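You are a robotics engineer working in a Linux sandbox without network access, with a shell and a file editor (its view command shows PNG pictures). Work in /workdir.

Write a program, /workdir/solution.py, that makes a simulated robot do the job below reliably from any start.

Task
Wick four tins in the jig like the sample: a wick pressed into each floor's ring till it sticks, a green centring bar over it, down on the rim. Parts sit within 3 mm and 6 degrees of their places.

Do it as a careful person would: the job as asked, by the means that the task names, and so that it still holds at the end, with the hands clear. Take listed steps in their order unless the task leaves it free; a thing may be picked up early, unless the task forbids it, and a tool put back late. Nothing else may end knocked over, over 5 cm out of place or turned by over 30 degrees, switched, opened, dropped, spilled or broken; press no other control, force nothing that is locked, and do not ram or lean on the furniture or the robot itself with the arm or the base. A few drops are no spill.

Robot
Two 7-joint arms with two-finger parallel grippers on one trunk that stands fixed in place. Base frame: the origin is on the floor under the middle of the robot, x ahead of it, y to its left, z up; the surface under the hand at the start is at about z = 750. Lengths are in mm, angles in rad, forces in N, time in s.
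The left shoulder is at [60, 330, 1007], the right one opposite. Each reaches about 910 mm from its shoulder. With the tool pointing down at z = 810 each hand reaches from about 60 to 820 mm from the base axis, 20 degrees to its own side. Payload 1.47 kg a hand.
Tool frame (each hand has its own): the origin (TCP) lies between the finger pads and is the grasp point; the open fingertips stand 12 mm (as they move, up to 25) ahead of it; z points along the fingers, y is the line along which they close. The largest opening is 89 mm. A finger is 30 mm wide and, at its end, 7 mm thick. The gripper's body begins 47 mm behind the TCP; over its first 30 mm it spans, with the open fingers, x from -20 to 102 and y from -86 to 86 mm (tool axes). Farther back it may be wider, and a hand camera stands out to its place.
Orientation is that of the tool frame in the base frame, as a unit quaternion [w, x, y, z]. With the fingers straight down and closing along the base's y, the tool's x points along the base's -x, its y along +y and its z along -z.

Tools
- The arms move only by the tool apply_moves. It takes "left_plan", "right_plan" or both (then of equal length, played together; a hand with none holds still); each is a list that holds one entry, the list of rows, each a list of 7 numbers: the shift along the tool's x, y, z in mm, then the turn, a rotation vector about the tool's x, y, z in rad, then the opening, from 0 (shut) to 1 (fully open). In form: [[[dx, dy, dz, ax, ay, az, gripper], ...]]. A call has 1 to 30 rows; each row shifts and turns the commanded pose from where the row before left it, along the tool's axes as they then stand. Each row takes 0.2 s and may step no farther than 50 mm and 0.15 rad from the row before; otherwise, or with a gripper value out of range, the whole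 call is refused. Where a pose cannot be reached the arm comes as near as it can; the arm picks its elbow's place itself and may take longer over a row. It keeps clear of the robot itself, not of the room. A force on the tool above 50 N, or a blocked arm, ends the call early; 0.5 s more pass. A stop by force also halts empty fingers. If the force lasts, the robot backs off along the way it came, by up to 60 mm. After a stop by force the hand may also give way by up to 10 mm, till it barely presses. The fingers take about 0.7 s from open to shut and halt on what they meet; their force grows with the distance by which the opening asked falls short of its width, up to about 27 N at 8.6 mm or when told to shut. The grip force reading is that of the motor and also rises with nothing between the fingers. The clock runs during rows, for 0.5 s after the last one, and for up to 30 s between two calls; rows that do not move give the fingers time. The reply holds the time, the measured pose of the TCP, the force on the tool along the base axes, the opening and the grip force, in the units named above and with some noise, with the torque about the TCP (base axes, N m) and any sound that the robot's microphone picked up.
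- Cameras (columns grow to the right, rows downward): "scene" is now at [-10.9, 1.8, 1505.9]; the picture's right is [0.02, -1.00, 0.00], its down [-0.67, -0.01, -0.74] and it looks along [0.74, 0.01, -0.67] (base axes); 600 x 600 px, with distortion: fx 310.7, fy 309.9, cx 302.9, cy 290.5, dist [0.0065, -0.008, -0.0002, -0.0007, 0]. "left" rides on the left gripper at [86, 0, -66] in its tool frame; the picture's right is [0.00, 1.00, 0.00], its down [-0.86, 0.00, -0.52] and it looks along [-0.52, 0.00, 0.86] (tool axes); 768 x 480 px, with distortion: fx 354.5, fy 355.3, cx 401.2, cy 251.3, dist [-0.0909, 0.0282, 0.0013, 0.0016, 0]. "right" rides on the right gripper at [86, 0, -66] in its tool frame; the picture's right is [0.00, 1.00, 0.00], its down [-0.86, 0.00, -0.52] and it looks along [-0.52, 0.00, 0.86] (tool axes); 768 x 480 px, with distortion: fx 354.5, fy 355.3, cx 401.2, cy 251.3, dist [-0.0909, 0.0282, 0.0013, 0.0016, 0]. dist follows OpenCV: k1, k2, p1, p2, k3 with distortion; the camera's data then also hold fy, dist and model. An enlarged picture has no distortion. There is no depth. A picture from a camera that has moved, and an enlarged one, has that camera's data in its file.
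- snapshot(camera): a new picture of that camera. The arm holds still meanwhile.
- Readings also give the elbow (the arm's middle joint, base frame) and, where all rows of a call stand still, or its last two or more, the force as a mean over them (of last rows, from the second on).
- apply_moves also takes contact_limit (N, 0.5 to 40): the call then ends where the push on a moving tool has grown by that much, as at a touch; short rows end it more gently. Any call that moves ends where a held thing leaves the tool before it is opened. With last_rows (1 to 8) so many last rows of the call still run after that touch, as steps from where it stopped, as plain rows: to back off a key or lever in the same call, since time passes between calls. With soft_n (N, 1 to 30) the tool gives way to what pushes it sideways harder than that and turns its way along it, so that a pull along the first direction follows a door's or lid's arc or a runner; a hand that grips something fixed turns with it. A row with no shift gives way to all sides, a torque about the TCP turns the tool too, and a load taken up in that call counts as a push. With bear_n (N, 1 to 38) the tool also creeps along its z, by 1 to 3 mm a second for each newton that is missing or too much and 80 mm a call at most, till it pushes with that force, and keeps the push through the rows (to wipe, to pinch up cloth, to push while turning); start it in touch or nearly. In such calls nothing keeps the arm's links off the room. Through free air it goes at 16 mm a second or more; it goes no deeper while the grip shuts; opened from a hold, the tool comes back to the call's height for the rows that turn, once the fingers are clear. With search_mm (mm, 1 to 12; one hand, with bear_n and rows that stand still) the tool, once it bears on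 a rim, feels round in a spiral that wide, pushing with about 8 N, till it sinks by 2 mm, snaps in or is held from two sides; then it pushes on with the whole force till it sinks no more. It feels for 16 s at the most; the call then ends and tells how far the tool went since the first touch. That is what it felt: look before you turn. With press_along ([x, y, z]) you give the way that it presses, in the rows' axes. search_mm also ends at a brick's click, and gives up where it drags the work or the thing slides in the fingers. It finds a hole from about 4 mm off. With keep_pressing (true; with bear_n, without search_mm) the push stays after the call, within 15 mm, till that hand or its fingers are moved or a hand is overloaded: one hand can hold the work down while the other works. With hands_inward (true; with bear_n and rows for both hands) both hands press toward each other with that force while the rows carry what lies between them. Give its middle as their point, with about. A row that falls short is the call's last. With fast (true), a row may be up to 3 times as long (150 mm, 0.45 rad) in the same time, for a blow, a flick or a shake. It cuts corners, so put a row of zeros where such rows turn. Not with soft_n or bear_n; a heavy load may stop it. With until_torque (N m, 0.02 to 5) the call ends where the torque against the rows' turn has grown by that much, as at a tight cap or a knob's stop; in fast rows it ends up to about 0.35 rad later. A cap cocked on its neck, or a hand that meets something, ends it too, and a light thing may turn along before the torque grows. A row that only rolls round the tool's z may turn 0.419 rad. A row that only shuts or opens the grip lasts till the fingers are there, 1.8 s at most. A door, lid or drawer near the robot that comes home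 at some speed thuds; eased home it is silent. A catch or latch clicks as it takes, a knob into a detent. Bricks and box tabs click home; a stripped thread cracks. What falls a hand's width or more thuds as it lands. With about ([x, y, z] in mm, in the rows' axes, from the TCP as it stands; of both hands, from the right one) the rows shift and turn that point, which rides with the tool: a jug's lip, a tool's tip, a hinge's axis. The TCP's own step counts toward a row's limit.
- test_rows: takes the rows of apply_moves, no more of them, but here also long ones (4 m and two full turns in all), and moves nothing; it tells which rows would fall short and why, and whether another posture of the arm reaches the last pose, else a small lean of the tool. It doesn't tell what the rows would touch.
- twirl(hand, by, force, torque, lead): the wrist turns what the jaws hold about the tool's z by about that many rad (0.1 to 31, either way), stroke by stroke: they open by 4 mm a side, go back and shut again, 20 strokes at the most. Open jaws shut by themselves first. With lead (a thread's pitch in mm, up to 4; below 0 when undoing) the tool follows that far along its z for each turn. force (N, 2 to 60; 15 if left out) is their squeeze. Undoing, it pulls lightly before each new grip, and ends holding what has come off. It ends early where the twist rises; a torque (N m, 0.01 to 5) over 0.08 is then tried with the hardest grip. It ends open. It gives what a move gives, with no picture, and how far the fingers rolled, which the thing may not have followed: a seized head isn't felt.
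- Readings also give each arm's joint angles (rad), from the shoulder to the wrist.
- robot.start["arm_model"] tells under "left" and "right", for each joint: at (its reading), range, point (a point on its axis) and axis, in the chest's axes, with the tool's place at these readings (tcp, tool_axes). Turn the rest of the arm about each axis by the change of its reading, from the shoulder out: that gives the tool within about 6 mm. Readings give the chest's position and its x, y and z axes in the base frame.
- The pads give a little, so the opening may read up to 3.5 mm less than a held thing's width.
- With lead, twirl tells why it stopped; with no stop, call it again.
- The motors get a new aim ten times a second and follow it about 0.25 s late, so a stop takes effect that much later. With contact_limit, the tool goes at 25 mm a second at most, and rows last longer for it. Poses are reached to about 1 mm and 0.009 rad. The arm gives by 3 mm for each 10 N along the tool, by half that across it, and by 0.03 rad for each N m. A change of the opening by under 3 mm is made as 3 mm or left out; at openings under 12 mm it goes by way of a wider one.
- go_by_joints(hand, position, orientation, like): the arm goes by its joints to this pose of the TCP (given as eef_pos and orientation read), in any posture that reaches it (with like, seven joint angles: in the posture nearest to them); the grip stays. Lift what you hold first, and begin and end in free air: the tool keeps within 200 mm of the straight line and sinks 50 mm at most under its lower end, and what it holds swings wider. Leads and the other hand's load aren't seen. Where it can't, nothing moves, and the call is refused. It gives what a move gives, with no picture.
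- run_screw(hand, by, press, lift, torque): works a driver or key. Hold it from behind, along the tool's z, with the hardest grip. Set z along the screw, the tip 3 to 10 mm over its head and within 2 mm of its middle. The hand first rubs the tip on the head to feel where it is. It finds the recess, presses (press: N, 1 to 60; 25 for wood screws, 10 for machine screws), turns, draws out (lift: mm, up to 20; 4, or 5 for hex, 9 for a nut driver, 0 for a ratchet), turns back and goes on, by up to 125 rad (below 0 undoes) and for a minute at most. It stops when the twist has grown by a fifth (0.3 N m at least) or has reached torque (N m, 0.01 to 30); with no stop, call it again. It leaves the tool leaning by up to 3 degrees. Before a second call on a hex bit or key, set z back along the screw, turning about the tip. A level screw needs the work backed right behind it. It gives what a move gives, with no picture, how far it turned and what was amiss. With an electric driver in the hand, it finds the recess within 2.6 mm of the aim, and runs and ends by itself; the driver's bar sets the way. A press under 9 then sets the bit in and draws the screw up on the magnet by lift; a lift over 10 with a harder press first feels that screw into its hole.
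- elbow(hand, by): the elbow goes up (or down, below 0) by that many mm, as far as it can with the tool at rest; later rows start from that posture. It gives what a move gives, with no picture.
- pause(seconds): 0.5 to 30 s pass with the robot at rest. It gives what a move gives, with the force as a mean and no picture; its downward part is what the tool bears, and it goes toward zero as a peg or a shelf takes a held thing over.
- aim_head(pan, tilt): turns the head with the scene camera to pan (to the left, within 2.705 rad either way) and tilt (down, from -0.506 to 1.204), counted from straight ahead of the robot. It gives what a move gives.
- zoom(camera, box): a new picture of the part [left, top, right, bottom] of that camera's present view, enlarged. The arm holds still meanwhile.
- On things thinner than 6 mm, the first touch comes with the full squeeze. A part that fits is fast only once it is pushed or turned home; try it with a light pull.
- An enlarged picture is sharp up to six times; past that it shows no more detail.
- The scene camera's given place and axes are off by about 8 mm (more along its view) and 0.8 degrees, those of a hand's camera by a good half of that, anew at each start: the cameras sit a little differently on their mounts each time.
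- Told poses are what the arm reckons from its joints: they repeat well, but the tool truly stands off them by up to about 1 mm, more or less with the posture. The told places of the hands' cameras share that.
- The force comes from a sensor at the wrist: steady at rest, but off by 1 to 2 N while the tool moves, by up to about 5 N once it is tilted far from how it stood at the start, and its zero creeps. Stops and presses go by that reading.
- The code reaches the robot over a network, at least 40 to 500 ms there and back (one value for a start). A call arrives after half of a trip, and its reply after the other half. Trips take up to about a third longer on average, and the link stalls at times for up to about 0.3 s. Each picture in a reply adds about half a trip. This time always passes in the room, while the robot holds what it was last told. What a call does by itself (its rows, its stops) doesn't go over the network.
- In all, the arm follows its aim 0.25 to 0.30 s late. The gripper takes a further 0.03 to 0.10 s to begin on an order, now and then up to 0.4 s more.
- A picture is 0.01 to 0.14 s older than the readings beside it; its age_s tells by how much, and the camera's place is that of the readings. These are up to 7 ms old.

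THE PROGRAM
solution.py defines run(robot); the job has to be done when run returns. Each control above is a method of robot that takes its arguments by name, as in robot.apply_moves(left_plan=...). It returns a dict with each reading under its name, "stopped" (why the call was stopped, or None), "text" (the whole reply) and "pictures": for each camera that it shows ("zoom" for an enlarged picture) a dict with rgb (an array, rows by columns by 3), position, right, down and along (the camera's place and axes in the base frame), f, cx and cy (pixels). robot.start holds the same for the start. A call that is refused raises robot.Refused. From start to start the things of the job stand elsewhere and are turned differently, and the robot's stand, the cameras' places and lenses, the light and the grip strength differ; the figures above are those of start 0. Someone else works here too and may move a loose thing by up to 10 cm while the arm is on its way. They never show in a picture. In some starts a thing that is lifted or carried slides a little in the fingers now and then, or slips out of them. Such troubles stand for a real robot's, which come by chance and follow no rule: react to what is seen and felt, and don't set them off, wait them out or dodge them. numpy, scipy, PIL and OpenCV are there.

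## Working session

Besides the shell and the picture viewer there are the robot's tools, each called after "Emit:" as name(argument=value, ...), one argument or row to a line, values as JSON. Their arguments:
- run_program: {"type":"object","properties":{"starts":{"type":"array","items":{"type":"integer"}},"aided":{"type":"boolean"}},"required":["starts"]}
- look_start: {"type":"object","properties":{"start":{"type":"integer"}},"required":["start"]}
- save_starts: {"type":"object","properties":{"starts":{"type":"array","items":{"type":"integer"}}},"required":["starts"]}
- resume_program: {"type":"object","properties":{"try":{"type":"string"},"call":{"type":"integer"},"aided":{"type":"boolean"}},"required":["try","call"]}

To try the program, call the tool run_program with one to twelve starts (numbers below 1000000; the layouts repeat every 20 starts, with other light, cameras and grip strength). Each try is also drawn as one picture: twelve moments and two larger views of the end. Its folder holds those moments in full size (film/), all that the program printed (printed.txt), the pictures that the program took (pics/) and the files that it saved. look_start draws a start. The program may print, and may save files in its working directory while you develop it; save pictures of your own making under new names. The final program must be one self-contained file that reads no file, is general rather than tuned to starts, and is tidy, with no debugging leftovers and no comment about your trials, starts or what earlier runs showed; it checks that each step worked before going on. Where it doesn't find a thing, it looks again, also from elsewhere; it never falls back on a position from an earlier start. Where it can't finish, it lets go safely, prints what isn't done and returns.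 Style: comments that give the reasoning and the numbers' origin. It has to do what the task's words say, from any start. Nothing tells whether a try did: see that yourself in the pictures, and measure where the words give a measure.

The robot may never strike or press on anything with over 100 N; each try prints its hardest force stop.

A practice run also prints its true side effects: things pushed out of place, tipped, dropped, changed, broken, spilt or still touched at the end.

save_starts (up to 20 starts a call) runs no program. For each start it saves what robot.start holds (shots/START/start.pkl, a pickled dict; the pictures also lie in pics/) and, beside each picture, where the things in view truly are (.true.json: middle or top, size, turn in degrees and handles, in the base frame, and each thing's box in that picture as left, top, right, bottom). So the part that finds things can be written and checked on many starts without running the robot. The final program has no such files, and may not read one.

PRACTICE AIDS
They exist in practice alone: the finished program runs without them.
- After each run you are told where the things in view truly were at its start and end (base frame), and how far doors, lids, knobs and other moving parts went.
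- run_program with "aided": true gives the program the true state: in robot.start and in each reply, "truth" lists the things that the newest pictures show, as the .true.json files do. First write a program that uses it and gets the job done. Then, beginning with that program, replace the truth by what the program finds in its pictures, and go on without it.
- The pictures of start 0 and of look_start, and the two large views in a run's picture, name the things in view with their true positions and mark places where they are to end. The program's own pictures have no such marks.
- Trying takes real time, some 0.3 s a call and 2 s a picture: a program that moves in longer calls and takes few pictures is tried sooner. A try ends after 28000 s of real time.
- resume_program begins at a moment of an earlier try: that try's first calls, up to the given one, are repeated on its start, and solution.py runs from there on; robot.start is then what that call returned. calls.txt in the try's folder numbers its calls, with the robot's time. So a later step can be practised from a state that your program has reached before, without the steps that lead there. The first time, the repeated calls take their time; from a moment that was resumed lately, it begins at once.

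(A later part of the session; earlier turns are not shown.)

```bash
cd /workdir; cat src/p5_job.py
```

```text
# ------------------------------------------------------------------------------------- the job

ROUNDS = 24                                 # of looking and working, before giving up
SCAN_HEIGHT = 290.                          # of the camera: a stick is then three pixels wide
# Camera places from the jig's middle. The first set shows twice over where parts are laid out,
# the others also where one may have been pushed or have fallen.
SCAN_SPOTS = [(-30, 380), (-200, 330), (-190, 120), (-10, 110), (-110, 0), (20, -70), (50, -210),
              (-190, -150), (-150, -330), (10, -350)]
MORE_LEFT = [(-70, -150), (70, 20), (-260, 0), (-80, 230), (50, 250), (-120, 480)]
MORE_RIGHT = [(-60, -60), (70, -300), (-240, -280), (-70, -470)]
# The hand's turn, height and lean: the camera has to see the jig from all sides.
CALIBRATION_POSES = [(3.14, 150, .4), (4.2, 130, 0), (3.14, 125, 0), (2.2, 130, 0), (1.4, 180, -.3), (.7, 150, 0)]
SEAT = {TIN: 0., WICK: TIN_FLOOR, BAR: TIN_HEIGHT - BOSS}       # of each foot over the tin's
PRESS = 1.5                                 # N: takes the sticker; from 4 N the stick may slide in the pads
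# The hand's roll in one press after another: its level is known to 5 mrad only.
ROLLS = (0., 0., .003, -.003, 0., .005, -.005, 0., 0., .003, -.003, 0.)
PULL = 2.8                                  # shows clearly, and leaves the tin deep in its pocket

Grasp = namedtuple('Grasp', 'tool jaws width')


def released(width):
    """Only a little wider: farther open, the fingertips could catch inside a rim."""
    return max(width + 8, 16.)


def grasps(part):
    """Sets of equally good grasps with level jaws, each with a penalty for being unusual."""
    kind, pose = part.kind, part.pose
    upright = pose.tilt < .05
    leans = np.arange(0, .56, .05) if upright and kind is not BAR else np.arange(-.6, .56, .1 + .05 * (not upright))

    def grasp(point, yaw, lean, jaws, width):
        R = attitude(yaw, lean)
        return Grasp(Pose(point - PINCH * R[:, 2], R), jaws, width)

    if kind is BAR:
        level = abs(pose.R[2, 0]) < .15
        for quarter, lean, slide, narrow in product(range(0, 4, 1 if level else 2), leans, (0, 9, -9, 22, -22), (0, 1)):
            yaw, penalty = pose.yaw + quarter * np.pi / 2, 30 * abs(lean) + abs(slide) + 8 * narrow
            if quarter % 2 == 0:                # across its middle, the fingertips 2.6 mm over a rim
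                point = part.middle + slide * pose.R[:, 0] + 8 * UP
                yield penalty, [grasp(point, yaw, lean, 28. if narrow else kind.jaws, kind.width)]
            elif abs(slide) < 10 and not narrow:        # by its ends, so that leaning rolls it
                yield penalty + 40, [grasp(part.middle + slide * heading(yaw), yaw, lean, 89., 2 * BAR_HALF)]
        return
    yaws = [np.arange(36) * np.pi / 18] if upright else [[pose.yaw], [pose.yaw + np.pi]]
    for (rank, pinch), lean, some, narrow in product(enumerate(kind.pinches), leans, yaws, (0, 1)):
        jaws = kind.width + 10 if narrow else kind.jaws
        yield (15 * rank + 40 * abs(lean) + 8 * narrow,
               [grasp(pose(pinch * UP), yaw, lean, jaws, kind.width) for yaw in some])


class Pocket:
    def __init__(self, centre):
        self.centre, self.floor, self.parts = centre, None, {}
        self.stuck = False                  # its wick has held a pull, and nothing has touched it since
        self.presses = 0                    # since it last held one

    def place_of(self, kind):
        """Wick and bar go by the tin, which has a millimetre of play in the pocket."""
        base = self.parts[TIN].pose if TIN in self.parts and kind is not TIN else self.floor
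        return Pose(base.p + SEAT[kind] * UP, self.floor.R)

    def seats(self, part, slack=1.):
        """Whether the part sits in its place here, upright to within the task's 6 degrees."""
        offset = part.pose.p - self.place_of(part.kind).p
        return np.hypot(*offset[:2]) < slack * part.kind.play and abs(offset[2]) < 3 and part.pose.tilt < .1

    def done(self, kind):
        return kind in self.parts and (kind is not WICK or self.stuck or self.presses >= len(ROLLS))

    def ready_for(self, kind):
        return kind is TIN or self.done(TIN if kind is WICK else WICK)


class Job:
    def __init__(self, robot):
        self.left, self.right = Arm(robot, 'left'), Arm(robot, 'right')
        self.arm = self.right               # the one that is out over the table
        self.table, self.jig = TABLE, None
        # The pockets farthest from the wicks and bars come first, so nothing is carried over them.
        self.pockets = [Pocket(c) for c in sorted(pocket_centres(), key=lambda c: (-c[1], -c[0]))]
        self.loose, self.fixtures, self.first_places = [], [], []
        self.held = self.hold = None        # the part in the fingers, and its pose in the tool frame

    # ---- getting about

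    def blocks(self, *but):
        parts = self.loose + [part for pocket in self.pockets for part in pocket.parts.values()]
        return self.fixtures + [block_round(part) for part in parts if part not in but]

    def route(self, goal):
        """Empty, the hand goes above everything; loaded, by the lowest way, lest a part fall far."""
        arm = self.arm
        points = hand_points(max(arm.opening, 89 * arm.grip))
        if self.held:
            points = np.concatenate([points, self.hold(hull_points(self.held.kind))])
            step, bulges, floor, blocks = 20., (0, 50, -50, 110, -110), SPARE, self.blocks(self.held)
        else:
            step, bulges, floor, blocks = 40., (0,), TALLEST, []
        routes = []
        for bulge in bulges:
            poses = arm.path(goal, step, bulge)
            z = np.array([pose.p[2] + lift_needed(pose(points), blocks, self.table + floor) for pose in poses])
            z = np.maximum(ndimage.maximum_filter1d(z, 3), min(arm.aim.p[2], goal.p[2]))    # corners get cut
            z[[0, -1]] = np.maximum(z[[0, -1]], [arm.aim.p[2], goal.p[2]])
            rows = np.arange(len(z))
            z = np.max(z - 25 * np.abs(rows - rows[:, None]), 1)    # no steeper than 25 mm a row
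            poses = [Pose(at(pose.p, height), pose.R) for pose, height in zip(poses, z)]
            beyond = sum(not arm.reaches(pose) for pose in poses)
            routes.append((np.sum(z - z.min() + 30) + 1000 * beyond, poses))
        return min(routes, key=lambda route: route[0])[1]

    def travel(self, goal):
        arm, poses = self.arm, self.route(goal)
        if poses[0].p[2] > arm.aim.p[2] + 1:
            arm.rise(poses[0].p[2] - arm.aim.p[2])
        if arm.can_follow(poses[1:]):
            arm.play(arm.steps(poses[1], 49.) + poses[2:])
        else:
            arm.change_posture(poses[-1], self.table + 230)
        if arm.aim.p[2] > goal.p[2] + 1:
            arm.line(goal, 25.)

    def use(self, arm):
        """The other arm goes out to its own side, away from the work."""
        if arm is not self.arm:
            self.travel(self.arm.posed(np.array([230., 560. * self.arm.sign, 1080.]), .7))
            self.arm = arm

    def hover(self, tool):
        return Pose(at(tool.p, max(self.table + 130, tool.p[2] + 50)), tool.R)

    # ---- choosing how to hold a part

    def stance(self, arm, part, grasp, blocks):
        """What it costs to have the hand there, for tight room and an awkward turn, and the grasp,
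        raised as far as it takes to keep the fingertips off what the part lies on."""
        tool, jaws, width = grasp
        if not (arm.reaches(tool) and arm.reaches(self.hover(tool))):
            return np.inf, None
        tips = tool(np.concatenate(finger_boxes(width) + finger_boxes(jaws)))
        sink = max(part.points[:, 2].min() + .8 - tips[:, 2].min(), 0)
        tool = tool.moved(sink * UP)
        points = tool(np.concatenate([hand_points(jaws), hand_points(width)]))
        gap = clearance(points, [block for block in blocks if beside(tool.p[None], block)[0] < 300])
        if sink > 12 or gap < .5 or points[:, 2].min() < self.table + .5:
            return np.inf, None
        return max(10 - gap, 0) + 2 * abs(arm.turn_of(tool) - part.kind.turn), Grasp(tool, jaws, width)

    def stance_at(self, arm, part, hold, width, goal):
        """The easiest stance for setting the part down at the goal, leaning the hand to right it."""
        up = hold.R[:, 2]
        if part.kind is BAR and width < BAR_HALF:       # held across, it can only be levelled
            up = np.cross(hold.R[:, 0], Y) * np.sign(-hold.R[0, 0])
        lean = np.clip(np.arctan2(-up[0], -up[2]), -.95, .56)
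        hosts = [host for pocket in self.pockets if apart(pocket.floor.p, goal.p) < 5 for host in pocket.parts.values()]
        blocks, options = self.blocks(part, *hosts), [(np.inf, None)]
        turns = 4 if hosts and part.kind is BAR else 24         # bars go square to the jig
        for yaw in goal.yaw + np.arange(turns) * 2 * np.pi / turns:
            tool = Pose(goal.p, attitude(yaw, lean))
            there = Part(part.kind, tool * hold)
            tilt = there.pose.tilt              # within 0.42 of a face, a part falls back onto it
            if (tilt > .1 and hosts) or abs(wrap(tilt, np.pi / 2) if part.kind is BAR else tilt) > .42:
                break
            shift = goal.p - at(there.middle, there.points[:, 2].min())
            there.pose = there.pose.moved(shift)
            cost, grasp = self.stance(arm, there, Grasp(tool.moved(shift), released(width), width), blocks)
            options.append((cost + 100 * tilt, grasp and grasp.tool))
        return min(options, key=lambda option: option[0])

    def choose_grasp(self, arm, part, goals):
        """The best grasp from which the part can be set down at one of the goals, and that goal."""
        blocks, best = self.blocks(part, *self.tins_round(part)), (np.inf, None, None)
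        for penalty, options in sorted(grasps(part), key=lambda option: option[0]):
            if penalty > best[0]:
                break
            cost, grasp = min((self.stance(arm, part, grasp, blocks) for grasp in options), key=lambda o: o[0])
            for goal in goals if cost + penalty < best[0] else []:
                more = self.stance_at(arm, part, grasp.tool.inverse() * part.pose, grasp.width, goal)[0]
                if more < np.inf:
                    best = min(best, (cost + penalty + more, grasp, goal), key=lambda option: option[0])
                    break
        return best[1:]

    def tins_round(self, part):
        """The tin in whose middle a wick stands, if any: the fingers have room in its mouth."""
        return [pocket.parts[TIN] for pocket in self.pockets
                if part.kind is WICK and TIN in pocket.parts and pocket.seats(part, 2.)]

    def free_spots(self, part):
        """Bare table for a part: between the places where parts first stood, clear of all else."""
        places = [first.pose.p for first in self.first_places]
        plate = [Block(first.pose, np.full(2, 30.), 30., self.table + PLATE_TOP)
                 for first in self.first_places if first.kind is WICK]
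        spots = np.array([at(a + s * (b - a), self.table) for a, b in combinations(places, 2)
                          for s in np.linspace(0, 1, 6)]).reshape(-1, 3)
        room = np.min([beside(spots, block) for block in self.blocks(part) + plate], 0)
        beyond = np.maximum(np.linalg.norm((spots - self.left.shoulder)[:, :2], axis=1) - 620, 0)
        cost = np.linalg.norm(spots - part.pose.p, axis=1) + 5 * np.maximum(70 - room, 0) + 10 * beyond
        chosen = []
        for k in np.argsort(cost):
            if room[k] > 42 and all(apart(spots[k], other.p) > 30 for other in chosen):
                chosen.append(Pose(spots[k]))
        return chosen[:6]

    # ---- looking

    def scan(self, arm, spots, height=SCAN_HEIGHT):
        self.use(arm)
        arm.grip, views = 0., []
        for spot in spots:
            self.travel(arm.viewpoint(at(spot, self.table + height)))
            views.append(arm.look())
        return views

    def circle_jig(self, arm, jig):
        self.use(arm)
        arm.grip, views = 0., []
        for turn, height, lean in CALIBRATION_POSES:
            self.travel(arm.nearest(at(jig.p, TABLE + height), turn, lean))
            views.append(arm.look())
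        return views

    def find_and_calibrate(self):
        for x in (480, 580, 400):
            views = self.scan(self.left, [(x, y) for y in (400, 140, -120)], 430)
            for jig in find_jig(Plan(views, (250, -400), (900, 650)), TABLE):
                jig, fix, support = calibrate(self.circle_jig(self.left, jig), jig, 10.)
                if support > .5:
                    self.left.fix, self.table = fix, jig.p[2] - JIG_TOP
                    self.right.fix = calibrate(self.circle_jig(self.right, jig), jig, .3)[1]
                    self.place_jig(jig)
                    return
        raise Mishap('the jig was not found')

    def place_jig(self, jig):
        self.jig = jig
        for pocket in self.pockets:
            pocket.floor = jig * Pose(pocket.centre - (JIG_TOP - POCKET_FLOOR) * UP)
        self.fixtures = [Block(jig, np.full(2, JIG_HALF), 8., jig.p[2]),
                         Block(Pose(jig.p + SAMPLE_PLACE), SAMPLE_HALF, 8., self.table + TALLEST)]

    def follow_jig(self, views, tins, guess):
        """The jig slides at 2 to 3 N, so it creeps as tins go in. Tells whether it was seen."""
        for view in views:
            view.rims = [tin.pose(TIN_HEIGHT * UP) for tin in tins]
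        jig, support = fit_flat(views, jig_outline, guess, (4., 2., 1.))
        if support > .45:
            self.place_jig(jig)
        return support > .45

    def take_stock(self):
        """Finds everything anew, and sorts the parts into those in their places and the rest."""
        views = self.scan(self.left, self.jig.p[:2] + SCAN_SPOTS)
        stock = Stock(views, self.jig)
        if not self.follow_jig(views, stock.of(TIN), self.jig):
            if not any(self.follow_jig(views, stock.of(TIN), jig) for jig in find_jig(stock.plan, self.table)):
                raise Mishap('the jig is not where it was')
            stock = Stock(views, self.jig)
        if not stock.complete():
            views += self.scan(self.left, self.jig.p[:2] + MORE_LEFT)
            views += self.scan(self.right, self.jig.p[:2] + MORE_RIGHT)
            stock = Stock(views, self.jig)
        self.loose = list(stock.parts)
        for pocket in self.pockets:
            pocket.parts = {}
            for part in stock.parts:            # tins, then wicks, then bars; from afar with more slack
                if pocket.ready_for(part.kind) and pocket.seats(part, 2.):
                    self.enter(part, pocket)
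            pocket.stuck &= WICK in pocket.parts
        self.first_places = self.first_places or [Part(part.kind, part.pose) for part in self.loose]

    def enter(self, part, pocket):
        self.loose = [other for other in self.loose if other is not part]
< truncated lines 277-300 >
...ce')
            part.pose = pose

    def check_hold(self):
        """Sees how the part lies in the fingers now. The pads have some play to the side, and it
        may have slid down. A swivel looks much like a slide, so it has to fit clearly better."""
        arm, kind, hold = self.arm, self.held.kind, self.hold
        view, down = arm.look(arm.pose(hold(hull_points(kind)))), -UP @ arm.pose.R

        def attempt(slide, swivel, spread):
            def shifted(x):
                return hold.moved(x[0] * Y + (x[1] + slide) * down, (x[2] + swivel) * Y, PINCH * UP)
            x, support = fit([view], OUTLINES[kind], lambda x: arm.pose * shifted(x), [1.5, 3, spread], (4., 2., 1.))
            x[1] *= x[1] + slide > 1.5          # less than that is noise
            return support - .15 * (spread > .01), shifted(x)

        options = [attempt(0, 0, 1e-4)]
        if options[0][0] < .7:
            options += [attempt(slide, *swivel) for slide in range(0, 21, 5)
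                        for swivel in ((0, 1e-4), (.1, .04), (-.1, .04))]
        support, self.hold = max(options, key=lambda option: option[0])
        if support < .3:
            raise Mishap(f'the {kind.name} is not seen in the fingers')

    # ---- taking and putting

    def approach(self, part, grasp):
        """Comes down round the part with open fingers, gently, in case something has been moved."""
        arm, relative = self.arm, part.pose.inverse() * grasp.tool

        def fresh(where, reach):
            yaw = part.pose.yaw
            self.measure(part, where, reach)
            if part.kind is not BAR and part.pose.tilt < .05:   # a round thing's turn means nothing
                part.pose = part.pose.moved(0, (yaw - part.pose.yaw) * UP)
            return part.pose * relative

        arm.grip = grasp.jaws / 89
        self.travel(self.hover(grasp.tool))
        tool = fresh('where it was', 7.)
        arm.line(Pose(at(tool.p, arm.aim.p[2] - 15), tool.R))
        if arm.line(tool, 20., contact_limit=5):
            raise Mishap(f'the hand met something on its way to the {part.kind.name}')
        if not self.tins_round(part):
            tool = fresh('between the fingers', 4.)
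        if apart(tool.p, arm.pose.p) > 1.5:
            arm.settle(tool)

    def close_on(self, part, width):
        """Shuts the fingers, and notes the part's pose in the tool frame: they centre and square it."""
        arm = self.arm
        arm.jaws(0.)
        if abs(arm.opening - width) > min(4, width / 2):
            raise Mishap(f'the fingers missed the {part.kind.name}')
        hold = arm.pose.inverse() * part.pose
        axis, flank = hold.R[:, 2], hold.R[:, np.argmax(np.abs(hold.R[1]))]
        across = flank * np.sign(flank[1]) if part.kind is BAR else unit(Y - axis[1] * axis)
        hold = hold.moved(0, rotvec(swing_onto(across, Y)), PINCH * UP)
        self.hold = hold.moved(-Part(part.kind, hold).middle[1] * Y)

    def pick(self, part, grasp):
        self.approach(part, grasp)
        self.close_on(part, grasp.width)
        self.held = part

    def hand_for(self, foot, roll=0.):
        """The hand's pose at which the held part stands upright at `foot`, with no needless turn."""
        now = self.arm.pose * self.hold
        upright = rot(roll * at(self.arm.pose.R[:, 0], 0)) @ swing_onto(now.R[:, 2], UP) @ now.R
        return Pose(foot, upright) * self.hold.inverse()

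    def carry(self, goal, above):
        tool = self.stance_at(self.arm, self.held, self.hold, self.arm.opening, goal)[1]
        if tool is None:
            raise Mishap(f'there is no room for the hand with the {self.held.kind.name}')
        self.travel(tool.moved(above * UP))
        return tool

    def bring(self, pocket, above):
        place = pocket.place_of(self.held.kind)
        self.carry(place, above)
        if self.held.kind is BAR:
            self.locate_wick(pocket, pocket.parts[WICK])
        self.check_hold()
        self.arm.settle(self.hand_for(pocket.place_of(self.held.kind).p + above * UP))

    def lower(self, height, step, limit=3.):
        """Takes the held part's foot straight down to this height, or till it meets something.
        Gives how far it stayed above."""
        arm = self.arm
        arm.line(arm.aim.moved((height - (arm.aim * self.hold).p[2]) * UP), step, contact_limit=limit)
        return (arm.pose * self.hold).p[2] - height

    def let_go(self, part, level):
        """Opens, and notes that the part will stand at this level."""
        now = self.arm.pose * self.hold
        part.pose, self.held = Pose(at(now.p, level), rot(now.yaw * UP)), None
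        self.arm.jaws(released(self.arm.opening) / 89)

    def seat(self, part, pocket):
        """Rises, and sees that the part has stayed in its place."""
        self.arm.line(self.hover(self.arm.aim), 20.)
        if part.kind is WICK:
            self.locate_wick(pocket, part)
        else:
            self.measure(part, 'in its place')
        if part.kind is TIN:
            tins = [other.parts[TIN] for other in self.pockets if TIN in other.parts]
            self.follow_jig([self.arm.look()], tins + [part], self.jig)
        if not pocket.seats(part):
            raise Mishap(f'the {part.kind.name} is off its place')
        self.enter(part, pocket)

    def put_down(self, spot):
        """Feels for the table, as the part may have slid in the fingers."""
        self.arm.line(self.carry(spot, SPARE).moved(-15 * UP), 1.5, contact_limit=3.)
        self.let_go(self.held, self.table)
        self.arm.line(self.hover(self.arm.aim), 20.)

    def shift(self, part):
        """Stands a part on a free spot, with whichever arm can. Tells whether one could."""
        for arm in (self.left, self.right):
            grasp, spot = self.choose_grasp(arm, part, self.free_spots(part))
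            if grasp:
                self.use(arm)
                self.pick(part, grasp)
                self.put_down(spot)
                return True
        return False

    def tidy(self):
        """Stands one of the parts that lie askew or on the jig on the table, from the top down.
        Tells whether it did."""
        strays = [part for part in self.loose if part.pose.tilt > .05 or part.pose.p[2] > self.table + PLATE_TOP + 2]
        return any(self.shift(part) for part in sorted(strays, key=lambda part: (BAR, TIN, WICK).index(part.kind)))

    def standing(self, kind):
        return [part for part in self.loose if part.kind is kind and part.pose.tilt < .05]

    def fetch(self, kind, pocket):
        """Takes a loose part of the kind with the left hand, the handiest first."""
        for part in sorted(self.standing(kind), key=lambda part: 2 * apart(part.pose.p, self.jig.p)
                           + apart(part.pose.p, self.left.shoulder)):
            grasp = self.choose_grasp(self.left, part, [pocket.place_of(kind)])[0]
            if (not grasp or grasp.width > 70) and self.shift(part):    # by its ends, a bar can't be seated
                grasp = self.choose_grasp(self.left, part, [pocket.place_of(kind)])[0]
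            if grasp:
                self.use(self.left)
                self.pick(part, grasp)
                return part
        raise Mishap(f'neither hand gets at a {kind.name}')

    # ---- the three steps

    def set_tin(self, pocket):
        tin, floor = self.fetch(TIN, pocket), pocket.floor.p[2]
        self.bring(pocket, JIG_TOP - POCKET_FLOOR + SPARE)
        if self.lower(floor - .5, 1.5, 8.) > JIG_TOP - POCKET_FLOOR - CHAMFER:
            raise Mishap('the tin does not go into its pocket')
        self.let_go(tin, floor)
        self.seat(tin, pocket)

    def press_into_ring(self, pocket):
        """The ring leaves the tab 0.9 mm of play, and the sticker has to land flat."""
        self.measure(pocket.parts[TIN], 'in its pocket')
        place, roll = pocket.place_of(WICK).p, ROLLS[pocket.presses % len(ROLLS)]
        if self.lower(place[2] + 4, 2.5) > 2.5:
            raise Mishap('the wick meets something in its tin')
        self.arm.settle(self.hand_for(place + 2 * UP, roll), level=True)
        self.arm.press(PRESS)
        pocket.presses += 1
        if abs((self.arm.pose * self.hold).p[2] - place[2]) > 3:
            raise Mishap('the wick does not bear on the floor of its tin')

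    def rim_height(self, tin):
        """Over where it belongs; the rim's size in the picture tells."""
        x, support = fit([self.arm.look(tin.points)], tin_outline, tin.pose.moved, [2, 2, 4], (4., 2., 1.))
        if support < .3:
            raise Mishap('the tin is not seen round its wick')
        return x[2]

    def lifts_tin(self, tin):
        """A light pull on the wick: one that sticks takes its tin along."""
        arm = self.arm
        start, before = arm.pose.p, self.rim_height(tin)
        arm.line(Pose(start + PULL * UP, arm.aim.R))
        return self.rim_height(tin) - before > max(arm.pose.p[2] - start[2], 2.) / 2

    def find_tab(self):
        """Sees where the tab of the wick in the fingers truly is."""
        now = self.arm.pose * self.hold
        pose, support = fit_flat([self.arm.look(now(hull_points(WICK)))], wick_outline, now, (2.5, 1.5, .8))
        if support > .4:
            self.hold = self.arm.pose.inverse() * pose

    def regrip(self, pocket):
        wick = pocket.parts[WICK]
        grasp = self.choose_grasp(self.left, wick, [pocket.place_of(WICK)])[0]
        if not grasp:
            raise Mishap('there is no room for the hand at a wick')
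        self.use(self.left)
        self.pick(wick, grasp)
        return wick

    def set_wick(self, pocket):
        """The sticker peels off at the least push on the stick. So a wick that holds the pull is
        let go with its tin hanging free, and is not touched again. After four presses in vain it
        is left standing, to be gripped afresh in the next round."""
        tin = pocket.parts[TIN]
        if WICK in pocket.parts:
            wick = self.regrip(pocket)
        else:
            wick = self.fetch(WICK, pocket)
            self.bring(pocket, TIN_HEIGHT - TIN_FLOOR + SPARE)
            self.press_into_ring(pocket)
        while not (stuck := self.lifts_tin(tin)):
            self.arm.rise(10, 4.)
            self.find_tab()
            self.press_into_ring(pocket)
            if pocket.presses % 4 == 0:
                break
        self.let_go(wick, pocket.place_of(WICK).p[2])
        self.seat(wick, pocket)
        pocket.stuck, pocket.presses = stuck, 0 if stuck else pocket.presses

    def thread(self, stick, foot, step):
        """Takes the held bar to this place over or round the stick. Tells whether it met something."""
        touched = self.arm.line(self.hand_for(foot), step, contact_limit=3.)
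        hole = (self.arm.pose * self.hold)(BAR_TOP * UP)
        if hole[2] < stick[2] + WICK_LENGTH + BAR_TOP - BOSS and apart(hole, stick) > BAR_HOLE - STICK_WIDTH / 2:
            raise Mishap('the bar has brushed its wick')
        return touched

    def set_bar(self, pocket):
        """The hole leaves the stick 1.5 mm of play and must not touch it. The bar comes down in
        short moves, as each landing steers the next."""
        bar, seat = self.fetch(BAR, pocket), pocket.place_of(BAR).p[2]
        tip = TIN_FLOOR + WICK_LENGTH - SEAT[BAR]
        self.bring(pocket, tip + SPARE)
        stick, along = pocket.parts[WICK].pose.p, (self.arm.pose * self.hold).R[:, 0]
        for above in (tip + 15, tip + 10, tip + 5, tip, tip - 10, tip - 22, BOSS + 3):
            if self.thread(stick, at(stick, seat + above), 3.):
                raise Mishap('the bar does not go over its wick')
        # The boss has a millimetre of play along the bar, so it has to go toward the tin's middle.
        off = (pocket.parts[TIN].pose.p - stick) @ along
        for shift in np.clip([off / 2, off, off + .6, off - .6, off], -.9, .9):
            self.thread(stick, at(stick + shift * along, seat - 1), 1.2)
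            if (self.arm.pose * self.hold).p[2] < seat + 3.5:
                break
            self.thread(stick, at(stick, seat + BOSS + 4), 3.)
        else:
            raise Mishap('the bar does not go down on the rim')
        self.let_go(bar, seat)
        self.seat(bar, pocket)

    # ---- the whole

    def steps_left(self):
        return [(kind, pocket) for kind in (TIN, WICK, BAR) for pocket in self.pockets if not pocket.done(kind)]

    def can_do(self, kind, pocket):
        in_the_way = any(np.min(np.linalg.norm((part.points - pocket.floor.p)[:, :2], axis=1)) < MOUTH
                         for part in self.loose)
        return pocket.ready_for(kind) and not in_the_way and (kind in pocket.parts or self.standing(kind))

    def free_hand(self):
        """After a mishap: puts down what is still held, else just opens, and rises."""
        arm, part = self.arm, self.held
        for pocket in self.pockets:             # what was carried may have struck a wick
            if part and apart(arm.pose.p, pocket.floor.p) < 80:
                pocket.stuck = False
        with suppress(Mishap, StopIteration):
            if part and arm.opening > part.kind.width / 2:
                part.pose = arm.pose * self.hold
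                self.put_down(next(spot for spot in self.free_spots(part)
                                   if self.stance_at(arm, part, self.hold, arm.opening, spot)[1]))
        self.held = None
        with suppress(Mishap):
            if arm.grip == 0 and arm.opening > 1:
                arm.jaws(released(arm.opening) / 89)
        with suppress(Mishap):
            arm.rise(max(self.table + 130 - arm.aim.p[2], 0), 20.)

    def work(self):
        """Each round begins with a fresh look, so the last one checks the finished job."""
        steps, idle = {TIN: self.set_tin, WICK: self.set_wick, BAR: self.set_bar}, 0
        for _ in range(ROUNDS):
            try:
                if not self.jig:
                    self.find_and_calibrate()
                self.take_stock()
                if not self.steps_left() or idle == 2:
                    return
                if self.tidy():
                    continue
                idle += 1
                for kind, pocket in self.steps_left():
                    if self.can_do(kind, pocket):
                        idle = 0
                        steps[kind](pocket)
            except Mishap as mishap:
                print(f'Looking again, since {mishap}.')
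                self.free_hand()

    def report(self):
        left = [f'{kind.name} {self.pockets.index(pocket) + 1}' for kind, pocket in self.steps_left()]
        print('Not done: ' + ', '.join(left) if left else 'All four tins are wicked.')
        for number, pocket in enumerate(self.pockets, 1):
            if pocket.done(WICK) and not pocket.stuck:
                print(f'Wick {number} is pressed in, but has not held a pull.')


def run(robot):
    job = Job(robot)
    job.work()
    job.report()
```

```bash
cd /workdir; sed -n 272,305p src/p5_job.py; cat src/p1_head.py
```

```text
            pocket.stuck &= WICK in pocket.parts
        self.first_places = self.first_places or [Part(part.kind, part.pose) for part in self.loose]

    def enter(self, part, pocket):
        self.loose = [other for other in self.loose if other is not part]
        pocket.parts[part.kind] = part

    def measure(self, part, where, reach=4.):
        """Looks closely at a part where it is thought to be, and corrects its place. In a tin, a
        wick's tab is hidden and its tip is easily taken for the rim, so only its sides count."""
        outline = shaft_outline if self.tins_round(part) else OUTLINES[part.kind]
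        pose, support = fit_flat([self.arm.look(part.points)], outline, part.pose, (reach, 2.5, 1.5, 1.))
        if support < .3:
            raise Mishap(f'the {part.kind.name} is not {where}')
        part.pose = pose

    def locate_wick(self, pocket, wick):
        """Finds a tin and the stick in it from two sides, far enough out to see past a held bar."""
        arm, tin, views = self.arm, pocket.parts[TIN], []
        poses = [arm.aim.moved(aside * arm.aim.R[:, 1]) for aside in (28, -28, 66, -66)]
        for pose in sorted(poses, key=lambda pose: not arm.reaches(pose))[:2]:
            arm.line(pose, 20.)
            views.append(arm.look(np.concatenate([tin.points, wick.points])))
            if self.held:
                views[-1].hide((arm.pose * self.hold)(hull_points(self.held.kind)))
        for part, outline in ((tin, tin_outline), (wick, shaft_outline)):
            pose, support = fit_flat(views, outline, pocket.place_of(part.kind), (4., 2.5, 1.5, .8))
            if support < .3:
                raise Mishap(f'the {part.kind.name} is not in its place')
            part.pose = pose

    def check_hold(self):
        """Sees how the part lies in the fingers now. The pads have some play to the side, and it
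        may have slid down. A swivel looks much like a slide, so it has to fit clearly better."""
"""Wick four candle tins: tins into the jig, a wick stuck in each ring, a bar over each wick.

The left arm does the work, since it reaches all four pockets; the right arm only brings over
what lies out of the left's reach. Everything is found with the hand cameras. Lengths are in mm
and angles in rad, in the base frame unless said otherwise.
"""
from collections import namedtuple
from contextlib import suppress
from functools import cached_property, lru_cache
from itertools import combinations, product

import cv2
import numpy as np
from scipy import ndimage
from scipy.signal import fftconvolve
from scipy.spatial.transform import Rotation

# Sizes of the parts, as measured in pictures. Heights count from each part's own foot.
TABLE = 750.                                # first guess; the jig's top then gives the real level
JIG_HALF, JIG_TOP, POCKET_FLOOR = 92.5, 22., 12.
POCKET_PITCH, BORE, MOUTH, CHAMFER = 95., 30., 31.9, 2.6
TIN_RADIUS, RIM_RADIUS, TIN_HEIGHT, TIN_FLOOR = 29., 28.5, 42., 3.
WICK_LENGTH, STICK_WIDTH, TAB_RADIUS, TAB_TOP, PLATE_TOP = 76., 2.4, 6.9, 1.5, 8.
BAR_HALF, BAR_SIDE, BAR_TOP, BAR_HOLE, BAR_FUNNEL = 38., 9., 16., 2.75, 7.3
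BOSS_HALF, BOSS = 25.5, 6.                  # the step under the bar that drops inside the rim

# spacing: the least between two of a kind; play: how far off its place one may sit; pinches:
# heights at which it may be held, the best first; width: the opening read on it; jaws: the
# opening to come in with; turn: the hand's turn that suits it.
Kind = namedtuple('Kind', 'name height spacing play pinches width jaws turn')
TIN = Kind('tin', TIN_HEIGHT, 45., 3., (28.,), 58., 89., .8)
WICK = Kind('wick', WICK_LENGTH, 14., 2., (47., 66., 28.), 2.4, 22., .8)    # at 47 the tips clear the rim
BAR = Kind('bar', BAR_TOP, 17., 2.7, (), 18., 44., 1.9)
TALLEST = 100.                              # over the table: wicks in their tins, and the sample's
SPARE = 20.                                 # under a carried part, which may slide down in the grip
PINCH = 18.                                 # ahead of the TCP, 6 mm short of the fingertips

X, Y, UP = np.eye(3)
CAMERA = np.array([86., 0., -66.])          # in the tool frame
STRAIGHT_DOWN = -.54                        # the lean at which the hand camera looks straight down


class Mishap(Exception):
    """A step did not go as planned: look again, then try again."""


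# ---------------------------------------------------------------------------------- geometry

def rot(v):
    return Rotation.from_rotvec(v).as_matrix()


def rotvec(R):
    return Rotation.from_matrix(R).as_rotvec()


def unit(v):
    return v / np.maximum(np.linalg.norm(v, axis=-1, keepdims=True), 1e-9)


def wrap(angle, period=2 * np.pi):
    return (angle + period / 2) % period - period / 2


def heading(angle):
    return np.array([np.cos(angle), np.sin(angle), 0.])


def bearing(v):
    return np.arctan2(v[1], v[0])


def at(p, z):
    return np.array([p[0], p[1], z], float)


def apart(a, b):
    """Distance in plan."""
    return np.hypot(a[0] - b[0], a[1] - b[1])


def swing_onto(a, b):
    """The least rotation that takes the unit vector a to b."""
    axis = np.cross(a, b)
    return rot(unit(axis) * np.arctan2(np.linalg.norm(axis), a @ b))


def attitude(yaw, lean=0.):
    """Tool axes. At yaw 0 the camera is on the robot's side; a positive lean dips that side."""
    return rot(yaw * UP) @ np.diag([-1., 1., -1.]) @ rot(-lean * Y)


def yaw_and_lean(R):
    yaw = np.arctan2(-R[0, 1], R[1, 1])
    return yaw, np.arctan2(R[:, 2] @ heading(yaw), -R[2, 2])


class Pose:
    """A frame. A part's lies in the middle of its foot, with z its axis and x along a bar."""

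    def __init__(self, p, R=np.eye(3)):
        self.p, self.R = np.asarray(p, float), R

    def __call__(self, points):
        return self.p + np.asarray(points) @ self.R.T

    def __mul__(self, other):
        return Pose(self(other.p), self.R @ other.R)

    def inverse(self):
        return Pose(-self.R.T @ self.p, self.R.T)

    def moved(self, shift, turn=(0., 0., 0.), pivot=None):
        pivot, Q = self.p if pivot is None else pivot, rot(turn)
        return Pose(pivot + Q @ (self.p - pivot) + shift, Q @ self.R)

    @property
    def yaw(self):
        return bearing(self.R[:, 0])

    @property
    def tilt(self):
        return np.arccos(np.clip(self.R[2, 2], -1, 1))


@lru_cache
def finger_boxes(opening):
    """Corners of three boxes per finger in the tool frame. The tips advance as the jaws shut."""
    tip, w = np.interp(opening, [0, 18, 58, 75, 89], [24.5, 25.4, 21.5, 17.5, 12.5]), opening / 2
    spans = [((-15, 15), (w, w + 7.5), (tip - 22, tip)),
             ((-15, 15), (w, w + 15), (tip - 48, tip - 20)),
             ((-20, 20), (w - 4, w + 32), (-60, tip - 42))]
    return [np.array(list(product(*span))) * [1, side, 1] for span in spans for side in (1, -1)]


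@lru_cache
def hull_points(kind):
    """Points round a part, in its own frame."""
    ring = np.array([heading(a) for a in np.arange(12) * np.pi / 6])
    if kind is TIN:
        return np.concatenate([TIN_RADIUS * ring + z * UP for z in (0, TIN_HEIGHT)] + [[0 * UP]])
    if kind is WICK:
        return np.concatenate([TAB_RADIUS * ring, np.linspace(0, WICK_LENGTH, 8)[:, None] * UP])
    sides = (-BAR_SIDE, BAR_SIDE)
    return np.array([*product(np.linspace(-BAR_HALF, BAR_HALF, 7), sides, (BOSS, BAR_TOP)),
                     *product(np.linspace(-BOSS_HALF, BOSS_HALF, 5), sides, [0])])


class Part:
    def __init__(self, kind, pose, score=1.):
        self.kind, self.pose, self.score = kind, pose, score

    @property
    def points(self):
        return self.pose(hull_points(self.kind))

    @property
    def middle(self):
        return self.pose(self.kind.height / 2 * UP)
```

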